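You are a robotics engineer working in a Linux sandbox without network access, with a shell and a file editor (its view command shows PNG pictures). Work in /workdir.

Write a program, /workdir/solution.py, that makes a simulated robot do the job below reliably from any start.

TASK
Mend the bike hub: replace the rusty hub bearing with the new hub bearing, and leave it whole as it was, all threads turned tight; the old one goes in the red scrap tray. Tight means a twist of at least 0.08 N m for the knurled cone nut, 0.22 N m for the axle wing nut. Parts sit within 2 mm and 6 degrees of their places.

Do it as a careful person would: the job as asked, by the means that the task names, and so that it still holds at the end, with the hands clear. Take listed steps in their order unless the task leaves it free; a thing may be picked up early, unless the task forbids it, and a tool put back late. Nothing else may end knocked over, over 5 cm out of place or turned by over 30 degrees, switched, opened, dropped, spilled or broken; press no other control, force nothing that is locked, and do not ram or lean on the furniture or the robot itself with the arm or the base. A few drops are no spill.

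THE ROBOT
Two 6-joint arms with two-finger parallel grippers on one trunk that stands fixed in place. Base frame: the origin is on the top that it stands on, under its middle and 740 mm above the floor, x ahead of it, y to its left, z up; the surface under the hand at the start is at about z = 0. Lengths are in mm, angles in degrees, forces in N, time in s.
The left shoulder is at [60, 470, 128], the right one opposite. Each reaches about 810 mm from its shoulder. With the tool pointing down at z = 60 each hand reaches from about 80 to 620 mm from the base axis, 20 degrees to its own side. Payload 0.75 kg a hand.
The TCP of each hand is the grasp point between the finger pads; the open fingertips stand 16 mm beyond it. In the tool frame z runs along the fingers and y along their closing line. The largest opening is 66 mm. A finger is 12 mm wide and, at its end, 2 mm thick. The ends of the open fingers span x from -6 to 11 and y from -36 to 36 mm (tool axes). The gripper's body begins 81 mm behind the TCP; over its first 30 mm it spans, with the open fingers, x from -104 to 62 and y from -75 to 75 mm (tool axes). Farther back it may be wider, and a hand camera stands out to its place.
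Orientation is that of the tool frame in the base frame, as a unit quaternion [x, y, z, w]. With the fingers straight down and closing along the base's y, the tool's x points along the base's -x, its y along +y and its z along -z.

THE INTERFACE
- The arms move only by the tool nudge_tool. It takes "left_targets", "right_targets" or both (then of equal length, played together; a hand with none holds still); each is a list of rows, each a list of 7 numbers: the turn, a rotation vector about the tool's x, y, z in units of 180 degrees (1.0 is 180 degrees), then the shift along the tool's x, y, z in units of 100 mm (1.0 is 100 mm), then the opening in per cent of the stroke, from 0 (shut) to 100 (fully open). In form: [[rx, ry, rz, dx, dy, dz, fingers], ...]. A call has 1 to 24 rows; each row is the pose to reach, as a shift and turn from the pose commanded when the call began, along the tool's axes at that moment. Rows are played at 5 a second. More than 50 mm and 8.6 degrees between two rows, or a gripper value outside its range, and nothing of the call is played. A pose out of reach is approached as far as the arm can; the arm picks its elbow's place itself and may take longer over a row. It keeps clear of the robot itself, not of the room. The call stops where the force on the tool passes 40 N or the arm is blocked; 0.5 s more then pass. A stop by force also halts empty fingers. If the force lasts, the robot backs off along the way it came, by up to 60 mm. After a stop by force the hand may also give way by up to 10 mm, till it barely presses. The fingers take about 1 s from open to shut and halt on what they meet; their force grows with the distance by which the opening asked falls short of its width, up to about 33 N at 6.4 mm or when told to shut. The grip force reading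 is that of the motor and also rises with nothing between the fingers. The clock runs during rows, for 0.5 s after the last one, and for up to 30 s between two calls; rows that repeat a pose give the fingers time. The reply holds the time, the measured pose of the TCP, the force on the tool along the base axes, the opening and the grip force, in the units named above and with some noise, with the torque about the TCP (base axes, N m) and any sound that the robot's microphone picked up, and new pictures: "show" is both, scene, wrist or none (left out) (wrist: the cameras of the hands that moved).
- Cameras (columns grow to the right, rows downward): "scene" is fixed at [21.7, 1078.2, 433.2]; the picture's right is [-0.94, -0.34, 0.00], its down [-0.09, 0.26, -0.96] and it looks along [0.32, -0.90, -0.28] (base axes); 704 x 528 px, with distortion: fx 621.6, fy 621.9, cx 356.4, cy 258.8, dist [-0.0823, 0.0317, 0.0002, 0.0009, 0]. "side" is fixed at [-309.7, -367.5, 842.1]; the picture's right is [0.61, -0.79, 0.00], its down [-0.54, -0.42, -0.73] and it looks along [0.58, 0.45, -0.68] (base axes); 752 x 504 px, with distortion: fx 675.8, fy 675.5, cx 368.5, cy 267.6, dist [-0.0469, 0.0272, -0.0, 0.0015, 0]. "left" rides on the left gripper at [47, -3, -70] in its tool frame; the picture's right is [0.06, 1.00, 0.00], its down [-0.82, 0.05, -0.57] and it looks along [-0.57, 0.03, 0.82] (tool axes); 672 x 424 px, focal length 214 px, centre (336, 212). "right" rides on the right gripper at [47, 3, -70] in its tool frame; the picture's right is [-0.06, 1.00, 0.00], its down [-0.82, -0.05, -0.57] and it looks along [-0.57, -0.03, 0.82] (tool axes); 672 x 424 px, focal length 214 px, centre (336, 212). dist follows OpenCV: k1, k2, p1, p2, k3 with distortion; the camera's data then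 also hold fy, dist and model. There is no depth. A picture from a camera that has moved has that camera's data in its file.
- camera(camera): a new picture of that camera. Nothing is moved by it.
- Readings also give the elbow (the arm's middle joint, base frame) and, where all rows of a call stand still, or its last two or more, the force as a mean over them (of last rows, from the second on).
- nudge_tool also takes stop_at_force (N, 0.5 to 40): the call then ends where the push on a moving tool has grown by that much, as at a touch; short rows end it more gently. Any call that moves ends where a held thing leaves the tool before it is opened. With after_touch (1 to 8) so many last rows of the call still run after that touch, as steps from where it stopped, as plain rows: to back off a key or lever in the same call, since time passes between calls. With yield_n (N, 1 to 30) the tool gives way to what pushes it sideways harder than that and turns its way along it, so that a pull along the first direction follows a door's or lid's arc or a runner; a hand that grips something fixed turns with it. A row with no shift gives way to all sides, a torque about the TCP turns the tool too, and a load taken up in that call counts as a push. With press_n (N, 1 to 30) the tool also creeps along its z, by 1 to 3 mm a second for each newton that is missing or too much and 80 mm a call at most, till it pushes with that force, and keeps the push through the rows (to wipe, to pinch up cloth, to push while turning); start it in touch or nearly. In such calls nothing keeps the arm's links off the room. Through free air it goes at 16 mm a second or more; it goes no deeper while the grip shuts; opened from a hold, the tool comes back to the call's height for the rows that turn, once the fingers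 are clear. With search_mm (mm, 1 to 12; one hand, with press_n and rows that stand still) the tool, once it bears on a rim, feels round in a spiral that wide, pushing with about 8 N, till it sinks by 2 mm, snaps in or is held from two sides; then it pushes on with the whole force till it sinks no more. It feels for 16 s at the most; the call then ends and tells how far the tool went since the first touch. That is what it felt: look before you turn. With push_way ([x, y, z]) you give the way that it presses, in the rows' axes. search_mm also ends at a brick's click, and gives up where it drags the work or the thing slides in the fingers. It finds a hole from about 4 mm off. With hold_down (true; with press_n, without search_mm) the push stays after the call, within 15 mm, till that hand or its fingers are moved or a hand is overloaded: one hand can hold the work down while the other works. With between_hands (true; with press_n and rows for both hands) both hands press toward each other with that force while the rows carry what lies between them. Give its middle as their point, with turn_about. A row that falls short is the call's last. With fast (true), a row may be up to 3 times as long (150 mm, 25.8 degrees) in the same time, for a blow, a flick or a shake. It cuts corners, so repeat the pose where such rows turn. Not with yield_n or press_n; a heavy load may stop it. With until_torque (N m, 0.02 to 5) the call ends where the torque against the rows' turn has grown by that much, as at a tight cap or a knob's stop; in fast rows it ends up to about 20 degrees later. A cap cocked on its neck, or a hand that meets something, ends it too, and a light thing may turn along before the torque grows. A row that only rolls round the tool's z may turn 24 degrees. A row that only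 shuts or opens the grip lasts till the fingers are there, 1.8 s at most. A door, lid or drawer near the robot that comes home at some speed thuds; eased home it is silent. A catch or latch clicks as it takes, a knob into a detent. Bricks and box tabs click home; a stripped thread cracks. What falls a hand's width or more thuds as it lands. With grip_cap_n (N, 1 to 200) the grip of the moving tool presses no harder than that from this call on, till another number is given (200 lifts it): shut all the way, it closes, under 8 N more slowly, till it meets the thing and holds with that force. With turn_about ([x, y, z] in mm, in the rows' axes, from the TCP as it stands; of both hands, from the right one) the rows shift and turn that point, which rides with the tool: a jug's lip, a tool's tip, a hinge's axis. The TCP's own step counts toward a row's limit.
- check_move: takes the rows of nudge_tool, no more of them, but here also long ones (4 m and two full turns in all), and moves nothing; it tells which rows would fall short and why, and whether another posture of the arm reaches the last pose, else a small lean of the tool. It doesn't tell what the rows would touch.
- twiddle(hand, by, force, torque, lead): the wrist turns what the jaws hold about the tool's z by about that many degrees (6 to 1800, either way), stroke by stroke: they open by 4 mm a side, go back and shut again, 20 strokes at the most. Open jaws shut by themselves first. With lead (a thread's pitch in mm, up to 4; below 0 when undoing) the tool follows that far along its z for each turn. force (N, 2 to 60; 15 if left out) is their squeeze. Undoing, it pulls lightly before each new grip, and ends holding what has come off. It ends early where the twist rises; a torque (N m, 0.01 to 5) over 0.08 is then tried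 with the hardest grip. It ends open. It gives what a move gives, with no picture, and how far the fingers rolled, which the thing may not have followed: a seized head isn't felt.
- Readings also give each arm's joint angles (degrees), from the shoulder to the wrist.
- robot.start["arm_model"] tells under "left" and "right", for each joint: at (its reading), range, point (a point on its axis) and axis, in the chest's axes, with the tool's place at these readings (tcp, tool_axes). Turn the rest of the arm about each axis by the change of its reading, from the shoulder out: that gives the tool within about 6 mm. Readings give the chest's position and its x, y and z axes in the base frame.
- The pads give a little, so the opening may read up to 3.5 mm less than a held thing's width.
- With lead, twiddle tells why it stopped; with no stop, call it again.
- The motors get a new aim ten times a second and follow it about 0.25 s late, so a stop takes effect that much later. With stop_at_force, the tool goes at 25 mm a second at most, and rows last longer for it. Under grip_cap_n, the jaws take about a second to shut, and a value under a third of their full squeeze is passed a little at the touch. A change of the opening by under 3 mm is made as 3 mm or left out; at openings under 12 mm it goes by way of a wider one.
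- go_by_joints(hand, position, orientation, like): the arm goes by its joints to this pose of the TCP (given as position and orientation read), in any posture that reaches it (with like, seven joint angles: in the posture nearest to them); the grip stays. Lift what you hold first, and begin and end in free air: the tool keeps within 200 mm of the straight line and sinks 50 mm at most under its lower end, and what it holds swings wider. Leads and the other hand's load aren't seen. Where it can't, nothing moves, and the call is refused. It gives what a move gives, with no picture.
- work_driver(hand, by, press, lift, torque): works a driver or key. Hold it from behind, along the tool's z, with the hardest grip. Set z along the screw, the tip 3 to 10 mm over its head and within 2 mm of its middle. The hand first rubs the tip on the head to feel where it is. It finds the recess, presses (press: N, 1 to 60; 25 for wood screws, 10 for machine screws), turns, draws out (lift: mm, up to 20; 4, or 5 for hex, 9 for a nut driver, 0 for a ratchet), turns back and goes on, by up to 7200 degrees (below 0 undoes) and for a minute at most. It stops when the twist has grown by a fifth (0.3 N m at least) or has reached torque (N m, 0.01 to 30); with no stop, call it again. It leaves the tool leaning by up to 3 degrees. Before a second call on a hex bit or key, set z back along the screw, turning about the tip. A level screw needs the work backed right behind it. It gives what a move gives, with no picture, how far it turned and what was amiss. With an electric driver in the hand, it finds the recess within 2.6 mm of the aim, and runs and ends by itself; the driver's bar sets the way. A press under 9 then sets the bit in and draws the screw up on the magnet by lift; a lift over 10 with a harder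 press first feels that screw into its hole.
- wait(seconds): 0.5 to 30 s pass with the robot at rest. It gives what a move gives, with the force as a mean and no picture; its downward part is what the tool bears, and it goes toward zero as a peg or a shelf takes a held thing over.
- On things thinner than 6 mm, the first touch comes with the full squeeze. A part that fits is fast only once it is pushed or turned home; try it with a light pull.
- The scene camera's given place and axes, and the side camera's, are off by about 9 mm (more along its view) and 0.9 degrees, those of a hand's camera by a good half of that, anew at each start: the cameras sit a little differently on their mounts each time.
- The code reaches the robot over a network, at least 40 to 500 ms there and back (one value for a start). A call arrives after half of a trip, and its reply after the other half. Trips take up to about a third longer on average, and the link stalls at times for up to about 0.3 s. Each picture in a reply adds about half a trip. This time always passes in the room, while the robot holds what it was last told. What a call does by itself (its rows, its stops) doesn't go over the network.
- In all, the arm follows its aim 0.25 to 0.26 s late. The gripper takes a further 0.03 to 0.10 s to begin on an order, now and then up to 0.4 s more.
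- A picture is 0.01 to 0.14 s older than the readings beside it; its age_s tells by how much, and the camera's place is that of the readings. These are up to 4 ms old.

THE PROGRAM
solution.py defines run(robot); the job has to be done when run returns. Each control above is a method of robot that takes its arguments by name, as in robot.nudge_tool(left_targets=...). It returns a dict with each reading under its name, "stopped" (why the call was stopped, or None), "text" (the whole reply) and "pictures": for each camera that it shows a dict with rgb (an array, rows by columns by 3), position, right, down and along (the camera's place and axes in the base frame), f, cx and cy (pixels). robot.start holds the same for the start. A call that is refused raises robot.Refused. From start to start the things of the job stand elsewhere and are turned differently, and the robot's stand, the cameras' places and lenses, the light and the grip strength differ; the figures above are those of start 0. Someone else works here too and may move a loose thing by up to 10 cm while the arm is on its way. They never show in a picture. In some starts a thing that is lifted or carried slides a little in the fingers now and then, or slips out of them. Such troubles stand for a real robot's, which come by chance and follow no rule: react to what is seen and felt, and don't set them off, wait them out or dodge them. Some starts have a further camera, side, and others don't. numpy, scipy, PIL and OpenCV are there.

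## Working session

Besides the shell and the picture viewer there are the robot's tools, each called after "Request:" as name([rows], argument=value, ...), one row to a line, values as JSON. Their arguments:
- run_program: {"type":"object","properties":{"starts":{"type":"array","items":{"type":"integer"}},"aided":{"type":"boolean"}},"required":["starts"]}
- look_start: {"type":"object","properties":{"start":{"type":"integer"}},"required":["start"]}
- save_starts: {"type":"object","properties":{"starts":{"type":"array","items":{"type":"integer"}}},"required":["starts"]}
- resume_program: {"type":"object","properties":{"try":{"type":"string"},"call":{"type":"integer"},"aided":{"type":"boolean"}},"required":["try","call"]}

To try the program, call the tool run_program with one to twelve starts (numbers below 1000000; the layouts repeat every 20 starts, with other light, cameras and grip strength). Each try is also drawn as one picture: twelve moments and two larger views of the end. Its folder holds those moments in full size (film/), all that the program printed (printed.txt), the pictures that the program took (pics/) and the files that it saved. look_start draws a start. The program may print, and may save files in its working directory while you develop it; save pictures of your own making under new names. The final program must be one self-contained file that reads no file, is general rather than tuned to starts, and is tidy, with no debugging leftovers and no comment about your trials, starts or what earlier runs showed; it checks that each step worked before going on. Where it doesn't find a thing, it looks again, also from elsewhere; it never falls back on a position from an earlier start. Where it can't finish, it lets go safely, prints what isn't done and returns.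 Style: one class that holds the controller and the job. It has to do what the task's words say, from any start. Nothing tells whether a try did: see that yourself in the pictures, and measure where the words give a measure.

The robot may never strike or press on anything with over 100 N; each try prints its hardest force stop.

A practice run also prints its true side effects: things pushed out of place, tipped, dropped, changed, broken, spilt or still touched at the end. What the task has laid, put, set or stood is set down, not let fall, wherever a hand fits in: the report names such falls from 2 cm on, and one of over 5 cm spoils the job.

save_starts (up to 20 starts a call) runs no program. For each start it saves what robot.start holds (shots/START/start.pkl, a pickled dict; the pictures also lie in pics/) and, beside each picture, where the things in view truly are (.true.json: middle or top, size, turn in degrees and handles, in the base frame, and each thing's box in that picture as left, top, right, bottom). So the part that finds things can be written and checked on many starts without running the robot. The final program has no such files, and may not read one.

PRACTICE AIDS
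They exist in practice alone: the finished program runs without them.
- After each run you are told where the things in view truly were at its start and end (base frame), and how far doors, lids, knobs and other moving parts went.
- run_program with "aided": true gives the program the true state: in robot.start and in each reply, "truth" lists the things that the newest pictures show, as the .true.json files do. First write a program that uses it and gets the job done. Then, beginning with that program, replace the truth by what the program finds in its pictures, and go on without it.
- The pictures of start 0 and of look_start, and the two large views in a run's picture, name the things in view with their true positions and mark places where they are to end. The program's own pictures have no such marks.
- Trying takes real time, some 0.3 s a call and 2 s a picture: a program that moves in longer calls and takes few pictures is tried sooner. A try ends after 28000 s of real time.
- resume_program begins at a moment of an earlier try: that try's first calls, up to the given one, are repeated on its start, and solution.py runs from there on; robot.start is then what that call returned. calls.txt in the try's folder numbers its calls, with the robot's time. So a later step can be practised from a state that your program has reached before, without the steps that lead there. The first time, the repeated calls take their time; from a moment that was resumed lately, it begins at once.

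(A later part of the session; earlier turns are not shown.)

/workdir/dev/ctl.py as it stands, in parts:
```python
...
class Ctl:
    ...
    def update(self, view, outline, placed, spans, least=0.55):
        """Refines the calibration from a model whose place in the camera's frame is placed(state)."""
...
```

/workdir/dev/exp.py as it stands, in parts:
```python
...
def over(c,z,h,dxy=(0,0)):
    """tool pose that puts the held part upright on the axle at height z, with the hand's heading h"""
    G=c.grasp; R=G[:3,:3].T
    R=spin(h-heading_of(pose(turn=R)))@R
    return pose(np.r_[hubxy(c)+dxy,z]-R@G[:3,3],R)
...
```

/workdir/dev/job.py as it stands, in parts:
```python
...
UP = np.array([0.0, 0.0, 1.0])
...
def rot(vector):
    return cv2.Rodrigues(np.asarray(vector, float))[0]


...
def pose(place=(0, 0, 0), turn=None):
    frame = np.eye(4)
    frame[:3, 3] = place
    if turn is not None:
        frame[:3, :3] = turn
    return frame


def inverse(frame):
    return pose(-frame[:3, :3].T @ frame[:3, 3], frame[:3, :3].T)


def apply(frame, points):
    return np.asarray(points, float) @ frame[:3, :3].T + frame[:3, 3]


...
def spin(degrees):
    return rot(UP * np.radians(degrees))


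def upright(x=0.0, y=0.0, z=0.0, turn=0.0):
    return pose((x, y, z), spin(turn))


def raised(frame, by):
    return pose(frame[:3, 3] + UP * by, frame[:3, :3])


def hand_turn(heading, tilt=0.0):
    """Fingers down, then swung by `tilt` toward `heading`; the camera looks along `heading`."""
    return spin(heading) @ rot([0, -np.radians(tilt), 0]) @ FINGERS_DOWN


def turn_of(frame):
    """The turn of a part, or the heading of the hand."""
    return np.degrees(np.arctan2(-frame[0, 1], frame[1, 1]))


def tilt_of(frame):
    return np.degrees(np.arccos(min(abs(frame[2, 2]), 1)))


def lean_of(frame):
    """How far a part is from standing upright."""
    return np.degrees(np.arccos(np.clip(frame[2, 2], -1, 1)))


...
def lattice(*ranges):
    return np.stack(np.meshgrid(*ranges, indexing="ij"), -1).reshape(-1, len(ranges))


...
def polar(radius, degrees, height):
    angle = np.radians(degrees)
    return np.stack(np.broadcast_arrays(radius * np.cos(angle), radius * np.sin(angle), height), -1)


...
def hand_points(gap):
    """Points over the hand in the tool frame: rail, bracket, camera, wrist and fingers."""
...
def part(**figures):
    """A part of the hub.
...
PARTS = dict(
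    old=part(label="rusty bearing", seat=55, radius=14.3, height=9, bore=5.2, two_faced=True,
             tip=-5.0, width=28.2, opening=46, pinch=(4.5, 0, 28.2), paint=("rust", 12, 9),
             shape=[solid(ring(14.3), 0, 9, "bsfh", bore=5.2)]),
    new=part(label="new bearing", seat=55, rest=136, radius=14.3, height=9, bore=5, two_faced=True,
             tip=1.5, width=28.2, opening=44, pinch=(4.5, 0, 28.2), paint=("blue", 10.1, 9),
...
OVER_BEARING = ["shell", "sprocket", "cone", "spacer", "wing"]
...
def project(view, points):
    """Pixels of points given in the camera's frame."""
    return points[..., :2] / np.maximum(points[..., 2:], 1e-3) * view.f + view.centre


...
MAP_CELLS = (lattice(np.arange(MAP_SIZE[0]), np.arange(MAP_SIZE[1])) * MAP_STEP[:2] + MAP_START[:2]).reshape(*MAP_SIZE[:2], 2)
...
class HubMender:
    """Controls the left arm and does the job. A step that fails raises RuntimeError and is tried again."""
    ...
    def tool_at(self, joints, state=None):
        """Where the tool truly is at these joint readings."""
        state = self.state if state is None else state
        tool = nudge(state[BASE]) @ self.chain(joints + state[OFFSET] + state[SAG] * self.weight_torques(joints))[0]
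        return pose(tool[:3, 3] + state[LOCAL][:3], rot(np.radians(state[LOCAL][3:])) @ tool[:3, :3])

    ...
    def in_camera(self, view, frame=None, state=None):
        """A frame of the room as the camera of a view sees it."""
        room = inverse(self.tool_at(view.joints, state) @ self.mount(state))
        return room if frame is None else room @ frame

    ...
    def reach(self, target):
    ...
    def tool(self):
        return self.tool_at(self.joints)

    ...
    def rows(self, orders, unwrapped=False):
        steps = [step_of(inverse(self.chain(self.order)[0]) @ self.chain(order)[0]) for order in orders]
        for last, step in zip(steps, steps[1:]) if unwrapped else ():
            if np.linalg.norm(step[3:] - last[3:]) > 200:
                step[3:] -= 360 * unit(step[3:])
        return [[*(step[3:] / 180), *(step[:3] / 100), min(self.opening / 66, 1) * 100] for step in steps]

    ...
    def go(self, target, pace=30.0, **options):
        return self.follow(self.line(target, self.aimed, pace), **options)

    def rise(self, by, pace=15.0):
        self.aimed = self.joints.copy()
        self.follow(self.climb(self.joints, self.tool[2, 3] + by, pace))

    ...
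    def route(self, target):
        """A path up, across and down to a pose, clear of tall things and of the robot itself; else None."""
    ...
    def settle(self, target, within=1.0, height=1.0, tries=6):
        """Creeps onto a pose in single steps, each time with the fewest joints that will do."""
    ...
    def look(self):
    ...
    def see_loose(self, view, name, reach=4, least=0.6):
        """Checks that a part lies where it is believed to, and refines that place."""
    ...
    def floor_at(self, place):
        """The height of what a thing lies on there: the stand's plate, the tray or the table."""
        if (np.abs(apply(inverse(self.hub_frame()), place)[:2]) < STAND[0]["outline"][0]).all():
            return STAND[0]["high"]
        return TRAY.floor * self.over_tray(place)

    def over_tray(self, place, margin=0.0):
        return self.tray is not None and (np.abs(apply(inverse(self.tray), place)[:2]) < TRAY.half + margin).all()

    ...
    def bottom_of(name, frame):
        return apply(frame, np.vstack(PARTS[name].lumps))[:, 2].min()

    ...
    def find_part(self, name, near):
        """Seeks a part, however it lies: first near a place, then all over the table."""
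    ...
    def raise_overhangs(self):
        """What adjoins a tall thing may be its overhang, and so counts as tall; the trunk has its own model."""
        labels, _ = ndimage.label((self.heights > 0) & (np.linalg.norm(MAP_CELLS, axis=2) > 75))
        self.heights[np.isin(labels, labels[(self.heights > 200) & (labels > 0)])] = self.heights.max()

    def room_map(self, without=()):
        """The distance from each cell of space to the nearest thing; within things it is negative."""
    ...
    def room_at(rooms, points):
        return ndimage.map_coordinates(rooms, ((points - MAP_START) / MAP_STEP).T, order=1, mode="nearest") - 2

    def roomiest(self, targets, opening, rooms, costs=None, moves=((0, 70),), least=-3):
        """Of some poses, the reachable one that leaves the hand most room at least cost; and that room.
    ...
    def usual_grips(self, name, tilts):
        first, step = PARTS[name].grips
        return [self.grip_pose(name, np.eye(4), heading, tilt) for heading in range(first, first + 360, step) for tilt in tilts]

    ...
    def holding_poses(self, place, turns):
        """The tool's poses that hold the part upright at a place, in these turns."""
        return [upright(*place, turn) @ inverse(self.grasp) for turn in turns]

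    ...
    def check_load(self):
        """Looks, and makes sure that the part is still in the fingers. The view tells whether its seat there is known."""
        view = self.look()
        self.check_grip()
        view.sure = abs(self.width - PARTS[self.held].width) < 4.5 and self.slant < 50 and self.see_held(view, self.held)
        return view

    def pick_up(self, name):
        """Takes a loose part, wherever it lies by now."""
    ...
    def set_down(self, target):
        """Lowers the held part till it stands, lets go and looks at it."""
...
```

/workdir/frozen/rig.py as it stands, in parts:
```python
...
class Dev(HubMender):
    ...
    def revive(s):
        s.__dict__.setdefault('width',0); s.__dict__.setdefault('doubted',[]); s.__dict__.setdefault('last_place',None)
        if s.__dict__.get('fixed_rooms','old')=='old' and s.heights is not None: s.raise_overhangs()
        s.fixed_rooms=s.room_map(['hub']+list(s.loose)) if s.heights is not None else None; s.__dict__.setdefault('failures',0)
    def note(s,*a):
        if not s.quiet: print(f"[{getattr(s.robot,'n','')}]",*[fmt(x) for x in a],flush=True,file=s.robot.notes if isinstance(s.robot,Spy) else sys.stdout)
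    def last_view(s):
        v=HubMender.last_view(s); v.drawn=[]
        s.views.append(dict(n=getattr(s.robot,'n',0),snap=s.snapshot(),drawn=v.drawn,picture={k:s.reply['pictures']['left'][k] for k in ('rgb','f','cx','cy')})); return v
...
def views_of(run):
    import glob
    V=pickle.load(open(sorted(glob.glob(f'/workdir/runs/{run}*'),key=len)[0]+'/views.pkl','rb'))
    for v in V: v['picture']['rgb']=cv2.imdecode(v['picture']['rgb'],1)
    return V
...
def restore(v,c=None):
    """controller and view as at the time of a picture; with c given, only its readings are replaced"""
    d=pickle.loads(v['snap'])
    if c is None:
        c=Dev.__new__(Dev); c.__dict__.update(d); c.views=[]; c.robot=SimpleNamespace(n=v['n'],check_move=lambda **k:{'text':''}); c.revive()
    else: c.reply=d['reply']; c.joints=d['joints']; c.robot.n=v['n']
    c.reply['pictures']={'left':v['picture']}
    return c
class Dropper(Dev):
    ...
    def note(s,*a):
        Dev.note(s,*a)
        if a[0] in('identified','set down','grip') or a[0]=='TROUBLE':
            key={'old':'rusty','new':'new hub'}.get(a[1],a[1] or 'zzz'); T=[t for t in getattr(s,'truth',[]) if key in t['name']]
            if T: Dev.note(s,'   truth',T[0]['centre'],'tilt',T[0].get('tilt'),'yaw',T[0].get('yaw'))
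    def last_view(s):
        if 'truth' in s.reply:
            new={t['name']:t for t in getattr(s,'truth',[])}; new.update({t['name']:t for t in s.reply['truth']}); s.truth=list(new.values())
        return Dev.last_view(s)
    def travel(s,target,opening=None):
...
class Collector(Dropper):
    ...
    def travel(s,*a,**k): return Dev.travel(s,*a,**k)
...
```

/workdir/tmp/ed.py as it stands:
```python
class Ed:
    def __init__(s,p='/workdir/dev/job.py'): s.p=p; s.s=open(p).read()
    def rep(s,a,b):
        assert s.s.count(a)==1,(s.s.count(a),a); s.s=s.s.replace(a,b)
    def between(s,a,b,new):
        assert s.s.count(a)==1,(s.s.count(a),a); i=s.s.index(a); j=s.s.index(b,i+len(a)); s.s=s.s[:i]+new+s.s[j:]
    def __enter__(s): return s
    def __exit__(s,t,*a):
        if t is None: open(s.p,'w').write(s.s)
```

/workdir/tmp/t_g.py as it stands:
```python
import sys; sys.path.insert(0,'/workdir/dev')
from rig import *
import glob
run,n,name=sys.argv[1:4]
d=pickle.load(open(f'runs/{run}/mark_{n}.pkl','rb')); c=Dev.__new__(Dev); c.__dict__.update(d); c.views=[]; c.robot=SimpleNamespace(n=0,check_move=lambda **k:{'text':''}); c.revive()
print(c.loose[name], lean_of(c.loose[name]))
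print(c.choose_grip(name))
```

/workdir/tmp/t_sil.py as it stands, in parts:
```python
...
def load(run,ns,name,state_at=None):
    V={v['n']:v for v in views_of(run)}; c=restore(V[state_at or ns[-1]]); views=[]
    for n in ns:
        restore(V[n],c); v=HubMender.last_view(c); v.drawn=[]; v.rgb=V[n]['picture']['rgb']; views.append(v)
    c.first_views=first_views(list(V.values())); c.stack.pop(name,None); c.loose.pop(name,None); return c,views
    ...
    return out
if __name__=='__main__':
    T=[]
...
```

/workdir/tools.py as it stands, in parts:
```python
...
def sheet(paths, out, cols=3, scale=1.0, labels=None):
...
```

```bash
cd /workdir; cat >> tmp/t_g.py <<'EOF'
EOF
python3 - <<'EOF'
import sys; sys.path.insert(0,'/workdir/dev')
from rig import *
for run,n in (('044_start213',106),('044_start200',121)):
    d=pickle.load(open(f'/workdir/runs/{run}/mark_{n}.pkl','rb')); c=Dev.__new__(Dev); c.__dict__.update(d); c.views=[]; c.robot=SimpleNamespace(n=0,check_move=lambda **k:{'text':''}); c.revive()
    f=c.loose['wing']; rooms=c.room_map(['wing'])
    print(c.heights.max(),(c.heights>0).mean(), c.stack, c.held, c.tool[:3,3], c.joints)
    for g in c.usual_grips('wing',(0,15)):
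        T=f@g; H=apply(T,hand_points(60)); print(c.room_at(rooms,H).min(),H[:,2].min(),c.reach(T), c.route(T) is not None)
EOF
diff tmp/job_041.py dev/job.py | grep -n "REACH" 
```

```text
288 0.21497685185185186 {'old': 55, 'shell': 57, 'sprocket': 117, 'cone': 129, 'spacer': 144} None [264.5  208.97 111.11] [ 52.09  -0.85 114.2   -0.1   68.42 124.1 ]
-18.280942163371808 2.4697432763198606 [ 51.97   8.75 122.52  -0.09  50.65 128.81] True
-23.767817249714273 2.210924231217337 [ 58.53  15.02 114.24 -11.74  64.17 141.79] True
-25.03636558093136 2.4697432763198606 [ 51.99   8.75 122.51  -0.15  50.67 -51.11] True
-9.237033109772664 2.210924231217337 [ 43.9    4.62 129.79  20.06  41.22 -74.11] True
288 0.21467592592592594 {'old': 55, 'shell': 57, 'sprocket': 117, 'cone': 129, 'spacer': 144} None [170.71 336.39  71.62] [ 67.49  -7.46 136.91 -14.51  75.46 157.7 ]
-70.74189372488627 -147.57236283274167 None False
-36.94800014002119 -148.7754780674466 None False
-30.577184775388048 -147.57236283274167 None False
-55.625608628872584 -148.7754780674466 None False
16:> REACH = 740.0
112:>         open_ground = (ndimage.minimum_filter(self.heights, 5) < 48) & (np.linalg.norm(MAP_CELLS - self.pivots[0][:2], axis=2) < REACH)
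126:>             if np.linalg.norm(middle - self.pivots[0]) < REACH and all(np.linalg.norm(middle - other) > 12 for _, other in spots):
```

```bash
cd /workdir; python3 - <<'EOF'
import sys; sys.path.insert(0,'/workdir/dev')
from rig import *; from tools import sheet
V=[v for v in views_of('044_start200') if 104<=v['n']<=138]; T=[]
def hull(c,v,R,z,col,im):
    P=apply(c.in_camera(v),polar(R,np.arange(0,360,4),z)+c.pivots[0]*[1,1,0]); P=P[P[:,2]>20]
    for p in project(v,P): cv2.circle(im,tuple(np.clip(p,-1e4,1e4).astype(int).tolist()),1,col,-1)
for w in V:
    c=restore(w); v=HubMender.last_view(c); P=apply(c.in_camera(v),np.array([100,430,30.]))
    px=project(v,P)
    if P[2]>20 and 0<px[0]<672 and 0<px[1]<300:
        im=np.ascontiguousarray(cv2.convertScaleAbs(w['picture']['rgb'][...,::-1],alpha=1.8))
        hull(c,v,100,0,(0,0,255),im); hull(c,v,100,20,(0,255,255),im); hull(c,v,65,20,(255,0,255),im); hull(c,v,65,80,(255,255,0),im); T.append(im)
print(len(T)); sheet(T[:4],'tmp/a.png',2)
im=cv2.imread('start0/pics/000_side.png'); print(im.shape)
EOF
```

```text
9
(504, 752, 3)
```

View /workdir/tmp/a.png

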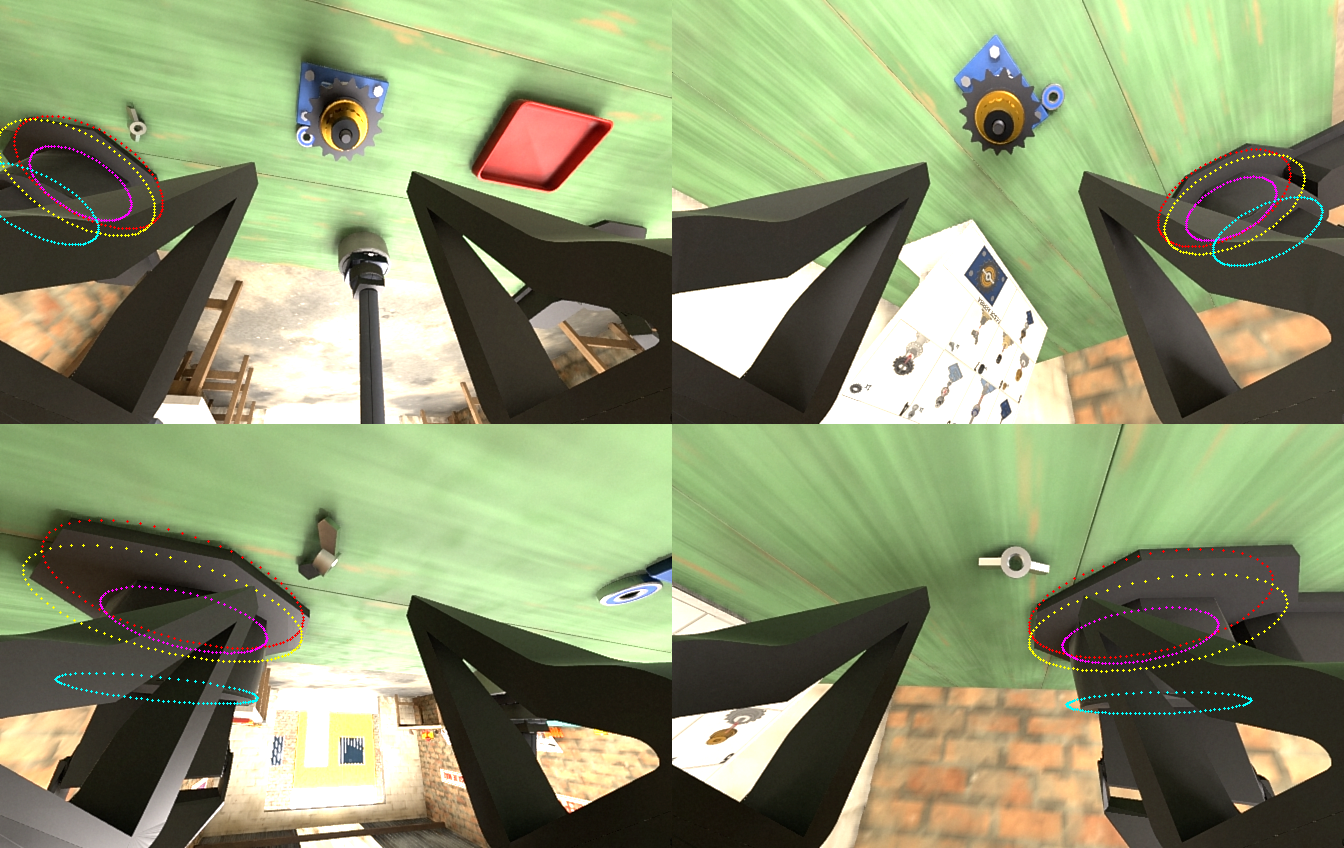

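```bash
cd /workdir; cat > tmp/e14.py <<'EOF'
import sys; sys.path.insert(0,'/workdir/tmp')
from ed import Ed
with Ed() as e:
    e.rep('''        """What adjoins a tall thing may be its overhang, and so counts as tall; the trunk has its own model."""''',
          '''        """What adjoins a tall thing may be its overhang, and so counts as tall; not so the trunk and the arm's foot."""''')
    e.rep('''(labels > 0)])] = self.heights.max()
''','''(labels > 0)])] = self.heights.max()
        foot = MAP_CELLS - self.pivots[0][:2]
        plate = (np.abs(np.linalg.norm(foot, axis=2) - 97) < 25) & (foot[..., 0] > -70)
        self.heights[plate] = np.minimum(self.heights[plate], 16)
''')
    e.between('''        """Asks the robot whether''','''        rows = self.rows(path''','''        """Asks the robot whether it would follow a path that comes near its trunk or its shoulder."""
        places = np.array([self.tool_at(joints)[:2, 3] for joints in path])
        if min(np.linalg.norm(places - post, axis=1).min() for post in (0, self.pivots[0][:2])) > 190:
            return True
''')
    e.between('''    def grip_pose(self''','''    def holding_poses(''','''    @staticmethod
    def grip_pose(name, frame, heading, tilt=0.0, tip=None):
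        """The tool's pose for the usual grip; heading and tilt are counted in the part's frame."""
        turn, tip = hand_turn(heading, tilt), PARTS[name].tip if tip is None else tip
        pad = turn @ (0 if PARTS[name].pitch else 2, 0, 12 + min(tip, 0) * 0.8)
        lowest = min((turn @ (x, 0, 16))[2] for x in (-2, 8))
        return frame @ pose((-pad[0], -pad[1], tip - lowest), turn)

    def usual_grips(self, name, tilts, tip=None):
        first, step = PARTS[name].grips
        return [self.grip_pose(name, np.eye(4), heading, tilt, tip) for heading in range(first, first + 360, step) for tilt in tilts]

    def footing(self, name):
        """An upright frame under the middle of a loose part."""
        return upright(*apply(self.loose[name], PARTS[name].middle)[:2], self.bottom_of(name, self.loose[name]))

    def grips_of(self, name):
        """The ways to take a loose part, each with the tool's pose in the part's frame.

        The usual grip is best. A part that does not stand can be pinched so as to turn it over. Failing both,
        it is taken roughly, from any side, just to bring it to a better place.
        """
        this, frame, (height, offset, width) = PARTS[name], self.loose[name], PARTS[name].pinch
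        grips = [SimpleNamespace(kind="usual", tool=tool, width=this.width, opening=this.opening, cost=0)
                 for tool in self.usual_grips(name, GRIP_TILTS, max(this.tip, 1.5))]
        if lean_of(frame) > 0.1:
            grips += [SimpleNamespace(kind="turning", tool=pose(UP * height, hand_turn(heading, tilt)) @ pose((-2.5, offset, -11)),
                                      width=width, opening=width + min(0.4 * width, 16), cost=8)
                      for heading in ((90, 270) if this.winged else range(0, 360, 15)) for tilt in range(-180, 180, 5)]
        for grip in grips:
            slant = 180 - lean_of(grip.tool)
            grip.cost += 0.25 * slant + 2 * max(slant - 46, 0) + 4 * (grip.tool[2, 0] > 0.01) + 12 * (slant > 3 and this.pitch > 0)
        grips = [grip for grip in grips if (frame @ grip.tool)[2, 2] < -0.6]
        for heading, tilt in lattice(range(0, 360, 15), GRIP_TILTS) if this.winged or lean_of(frame) > 0.1 else ():
            tool = inverse(frame) @ self.grip_pose(name, self.footing(name), heading, tilt, 2.5)
            span = 2 * np.abs(apply(inverse(tool), np.vstack(this.lumps))[:, 1]).max()
            if span < 60:
                grips.append(SimpleNamespace(kind="rough", tool=tool, width=5, opening=min(span + 12, 66), cost=0.25 * abs(tilt)))
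        return grips

    def choose_grip(self, name):
        frame, grips = self.loose[name], self.grips_of(name)
        rooms = self.room_map([name] + ["tray"] * bool(self.over_tray(frame[:3, 3])) + ["hub"] * bool(frame[2, 3] > 110))
        for rough, least in ((False, 3), (True, 3), (None, -3 - min(2 * self.failures, 8))):
            chosen = [grip for grip in grips if rough in (None, grip.kind == "rough")]
            targets = [frame @ grip.tool for grip in chosen]
            target, room = self.roomiest(targets, [grip.opening for grip in chosen], rooms, [grip.cost for grip in chosen], least=least)
            if target is not None:
                grip = next(grip for grip, other in zip(chosen, targets) if other is target)
                self.note("grip", name, grip.kind, turn_of(target), tilt_of(target), 180 - lean_of(grip.tool), room)
                return grip
        raise RuntimeError(f"the {PARTS[name].label} is out of reach")

''')
    e.between('''        points = [apply(upright(turn=turn), apply(target, hand_points(opening))''','''        rolls = np.array(''','''        hands = {opening: hand_points(opening) for opening in np.unique(openings)}
        room = np.full(len(targets), np.inf)
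        for index, (target, opening) in enumerate(zip(targets, np.broadcast_to(openings, len(targets)))):
            for turn, _ in moves:
                hand = apply(pose(target[:3, 3], spin(turn) @ target[:3, :3]), hands[opening])
                room[index] = min(room[index], self.room_at(rooms, hand).min(), 40 * (hand[:, 2].min() - 0.9))
''')
    e.rep("def roomiest(self, targets, opening, rooms,","def roomiest(self, targets, openings, rooms,")
    e.rep('''(0.25 * np.array([tilt_of(target) for target in targets]) if costs is None else costs)''','''([0.25 * tilt_of(target) for target in targets] if costs is None else costs)''')
    e.rep("REACH = 740.0\n","REACH = 740.0\nGRIP_TILTS = (0, 8, 15, 22, 28, 38, 46, -15, -28, -38, -44)\n")
    e.between('''    def pick_up(self, name):''','''    def set_down(''','''    def pick_up(self, name):
        """Takes a loose part, wherever it lies by now. Tells whether it is sure to sit in the usual grip."""
        if name not in self.loose:
            self.find_part(name, self.tool[:2, 3])
        this, first, grip = PARTS[name], self.loose[name], self.choose_grip(name)

        def target():
            return (self.loose[name] if this.grips[1] > 15 else pose(self.loose[name][:3, 3], first[:3, :3])) @ grip.tool
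        self.travel(raised(target(), 35), grip.opening)
        for height, reach in ((4, 9), (0, 4)):
            if not self.see_loose(self.look(), name, reach):
                raise RuntimeError(f"the {this.label} is not where it was")
            if height:
                self.go(raised(target(), height + 1), 10)
                self.settle(raised(target(), height), 1.5, 2, 2)
        self.settle(target(), 1.2, 0.8)
        stands = grip.kind == "usual" and lean_of(first) < 0.1
        self.grip(name, self.footing(name) if grip.kind == "rough" else self.loose[name], None if stands else grip.width)
        self.held = name
        del self.loose[name]
        self.rise(30, 10)
        return self.check_load().sure and grip.kind == "usual"

''')
EOF
python3 tmp/e14.py; cat > tmp/t_cov.py <<'EOF'
import sys,glob; sys.path.insert(0,'/workdir/dev')
from rig import *; from tools import sheet
from multiprocessing import Pool
def ctl(run):
    n=[l for l in open(f'runs/{run}/notes.txt') if 'MARK remove wing' in l][0].split()[4]
    d=pickle.load(open(f'runs/{run}/mark_{n}.pkl','rb')); c=Dev.__new__(Dev); c.__dict__.update(d); c.views=[]; c.robot=SimpleNamespace(n=0,check_move=lambda **k:{'text':''}); c.quiet=True; c.revive(); c.raise_overhangs(); c.revive(); return c
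def one(run):
    c=ctl(run); rng=np.random.default_rng(len(run)+int(run[-2:])); out=[]; full=dict(c.stack); newf=c.loose['new']
    for k in range(N):
        name=rng.choice(list(PARTS)); this=PARTS[name]; order=['old']+OVER_BEARING
        c.stack={n:h for n,h in full.items() if order.index(n)<order.index(name if name!='new' else 'old')}
        c.loose={'new':newf} if name!='new' else {}
        rooms=c.room_map(); lean=rng.choice(this.leans)
        while True:
            p=c.axle+rng.normal(0,1,2)*rng.choice([60,150]); turn=spin(rng.uniform(0,360))@rot([np.radians(lean),0,0])
            f=pose(np.r_[p,0]-turn@this.middle,turn); f=raised(f,c.floor_at(np.r_[p,0])-c.bottom_of(name,f))
            P=apply(f,np.vstack(this.lumps))
            if p[0]>-100 and np.linalg.norm(p-c.pivots[0][:2])<700 and c.room_at(rooms,P+UP*(9 if c.floor_at(np.r_[p,0])>5 else 0)).min()>-2: break
        c.loose[name]=f; t=time.time(); got={}
        c.note=lambda *a: got.update(a=a)
        try: g=c.choose_grip(name); r=(g.kind,got['a'][-1])
        except RuntimeError: r=('NONE',0)
        out.append((run[4:],name,lean,np.round(p).astype(int).tolist(),int(np.linalg.norm(p-c.axle)),int(np.linalg.norm(p-c.pivots[0][:2])),*r,time.time()-t))
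    return out
N=int(sys.argv[1]) if len(sys.argv)>1 else 20
if __name__=='__main__':
    from collections import Counter
    R=sum(Pool(2).map(one,['043_start104','043_start106','042_start111','042_start102','041_start103','043_start105']),[])
    print(Counter(r[6] for r in R),'time',np.mean([r[-1] for r in R]),max(r[-1] for r in R))
    for r in sorted(R,key=lambda r:(r[6],r[1])):
        if r[6]=='NONE' or r[7]<0: print(*r[:7],'%.1f'%r[7])
EOF
OMP_NUM_THREADS=1 OPENBLAS_NUM_THREADS=1 python3 tmp/t_cov.py 40
```

```text
multiprocessing.pool.RemoteTraceback: 
"""
Traceback (most recent call last):
  File "/workdir/tmp/t_cov.py", line 8, in one
    c=ctl(run); rng=np.random.default_rng(len(run)+int(run[-2:])); out=[]; full=dict(c.stack); newf=c.loose['new']
  File "/workdir/tmp/t_cov.py", line 6, in ctl
    d=pickle.load(open(f'runs/{run}/mark_{n}.pkl','rb')); c=Dev.__new__(Dev); c.__dict__.update(d); c.views=[]; c.robot=SimpleNamespace(n=0,check_move=lambda **k:{'text':''}); c.quiet=True; c.revive(); c.raise_overhangs(); c.revive(); return c
                                                                                                                                                                                                                               ~~~~~~~~^^
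  File "/workdir/dev/rig.py", line 38, in revive
    if s.__dict__.get('fixed_rooms','old')=='old' and s.heights is not None: s.raise_overhangs()
       ^^^^^^^^^^^^^^^^^^^^^^^^^^^^^^^^^^^^^^^^^^
ValueError: The truth value of an array with more than one element is ambiguous. Use a.any() or a.all()
"""

The above exception was the direct cause of the following exception:

Traceback (most recent call last):
  File "/workdir/tmp/t_cov.py", line 28, in <module>
    R=sum(Pool(2).map(one,['043_start104','043_start106','042_start111','042_start102','041_start103','043_start105']),[])
          ~~~~~~~~~~~^^^^^^^^^^^^^^^^^^^^^^^^^^^^^^^^^^^^^^^^^^^^^^^^^^^^^^^^^^^^^^^^^^^^^^^^^^^^^^^^^^^^^^^^^^^^^^^^^
ValueError: The truth value of an array with more than one element is ambiguous. Use a.any() or a.all()
```

```bash
cd /workdir; ls; wc -l dev/job.py dev/rig.py; cat tmp/t_cov.py; cat build.py freeze.sh
```

```text
build.py
dev
freeze.sh
frozen
nt.sh
pics
resume.txt
rs.sh
runs
shots
show.py
sm.sh
solution.py
start0
tmp
tools.py
  1943 dev/job.py
   131 dev/rig.py
  2074 total
import sys,glob; sys.path.insert(0,'/workdir/dev')
from rig import *; from tools import sheet
from multiprocessing import Pool
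def ctl(run):
    n=[l for l in open(f'runs/{run}/notes.txt') if 'MARK remove wing' in l][0].split()[4]
    d=pickle.load(open(f'runs/{run}/mark_{n}.pkl','rb')); c=Dev.__new__(Dev); c.__dict__.update(d); c.views=[]; c.robot=SimpleNamespace(n=0,check_move=lambda **k:{'text':''}); c.quiet=True; c.revive(); c.raise_overhangs(); c.revive(); return c
def one(run):
    c=ctl(run); rng=np.random.default_rng(len(run)+int(run[-2:])); out=[]; full=dict(c.stack); newf=c.loose['new']
    for k in range(N):
        name=rng.choice(list(PARTS)); this=PARTS[name]; order=['old']+OVER_BEARING
        c.stack={n:h for n,h in full.items() if order.index(n)<order.index(name if name!='new' else 'old')}
        c.loose={'new':newf} if name!='new' else {}
        rooms=c.room_map(); lean=rng.choice(this.leans)
        while True:
            p=c.axle+rng.normal(0,1,2)*rng.choice([60,150]); turn=spin(rng.uniform(0,360))@rot([np.radians(lean),0,0])
            f=pose(np.r_[p,0]-turn@this.middle,turn); f=raised(f,c.floor_at(np.r_[p,0])-c.bottom_of(name,f))
            P=apply(f,np.vstack(this.lumps))
            if p[0]>-100 and np.linalg.norm(p-c.pivots[0][:2])<700 and c.room_at(rooms,P+UP*(9 if c.floor_at(np.r_[p,0])>5 else 0)).min()>-2: break
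        c.loose[name]=f; t=time.time(); got={}
        c.note=lambda *a: got.update(a=a)
        try: g=c.choose_grip(name); r=(g.kind,got['a'][-1])
        except RuntimeError: r=('NONE',0)
        out.append((run[4:],name,lean,np.round(p).astype(int).tolist(),int(np.linalg.norm(p-c.axle)),int(np.linalg.norm(p-c.pivots[0][:2])),*r,time.time()-t))
    return out
N=int(sys.argv[1]) if len(sys.argv)>1 else 20
if __name__=='__main__':
    from collections import Counter
    R=sum(Pool(2).map(one,['043_start104','043_start106','042_start111','042_start102','041_start103','043_start105']),[])
    print(Counter(r[6] for r in R),'time',np.mean([r[-1] for r in R]),max(r[-1] for r in R))
    for r in sorted(R,key=lambda r:(r[6],r[1])):
        if r[6]=='NONE' or r[7]<0: print(*r[:7],'%.1f'%r[7])
import re,ast,sys
L=[l for l in open('/workdir/dev/job.py').read().split('\n') if not l.strip().startswith('self.note(') and not l.endswith('# DEV')]
s='\n'.join(L); ast.parse(s); open(sys.argv[1] if len(sys.argv)>1 else '/workdir/solution.py','w').write(s)
print(len(L),'lines; over 120:',sum(len(l)>120 for l in L),'over 130:',sum(len(l)>130 for l in L))
#!/bin/bash
mkdir -p /workdir/frozen; cp /workdir/dev/job.py /workdir/dev/rig.py /workdir/frozen/
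cat > /workdir/solution.py <<'PY'
import sys; sys.path.insert(0,'/workdir/frozen')
from rig import *
def run(robot):
    c=CLS(robot)
    try:
        c.mend(); print('done')
    except Exception as e: traceback.print_exc(file=c.robot.notes); print('FAILED',c.robot.n,e)
    finally: c.dump()
PY
sed -i "s/CLS/${1:-Dev}/" /workdir/solution.py
```

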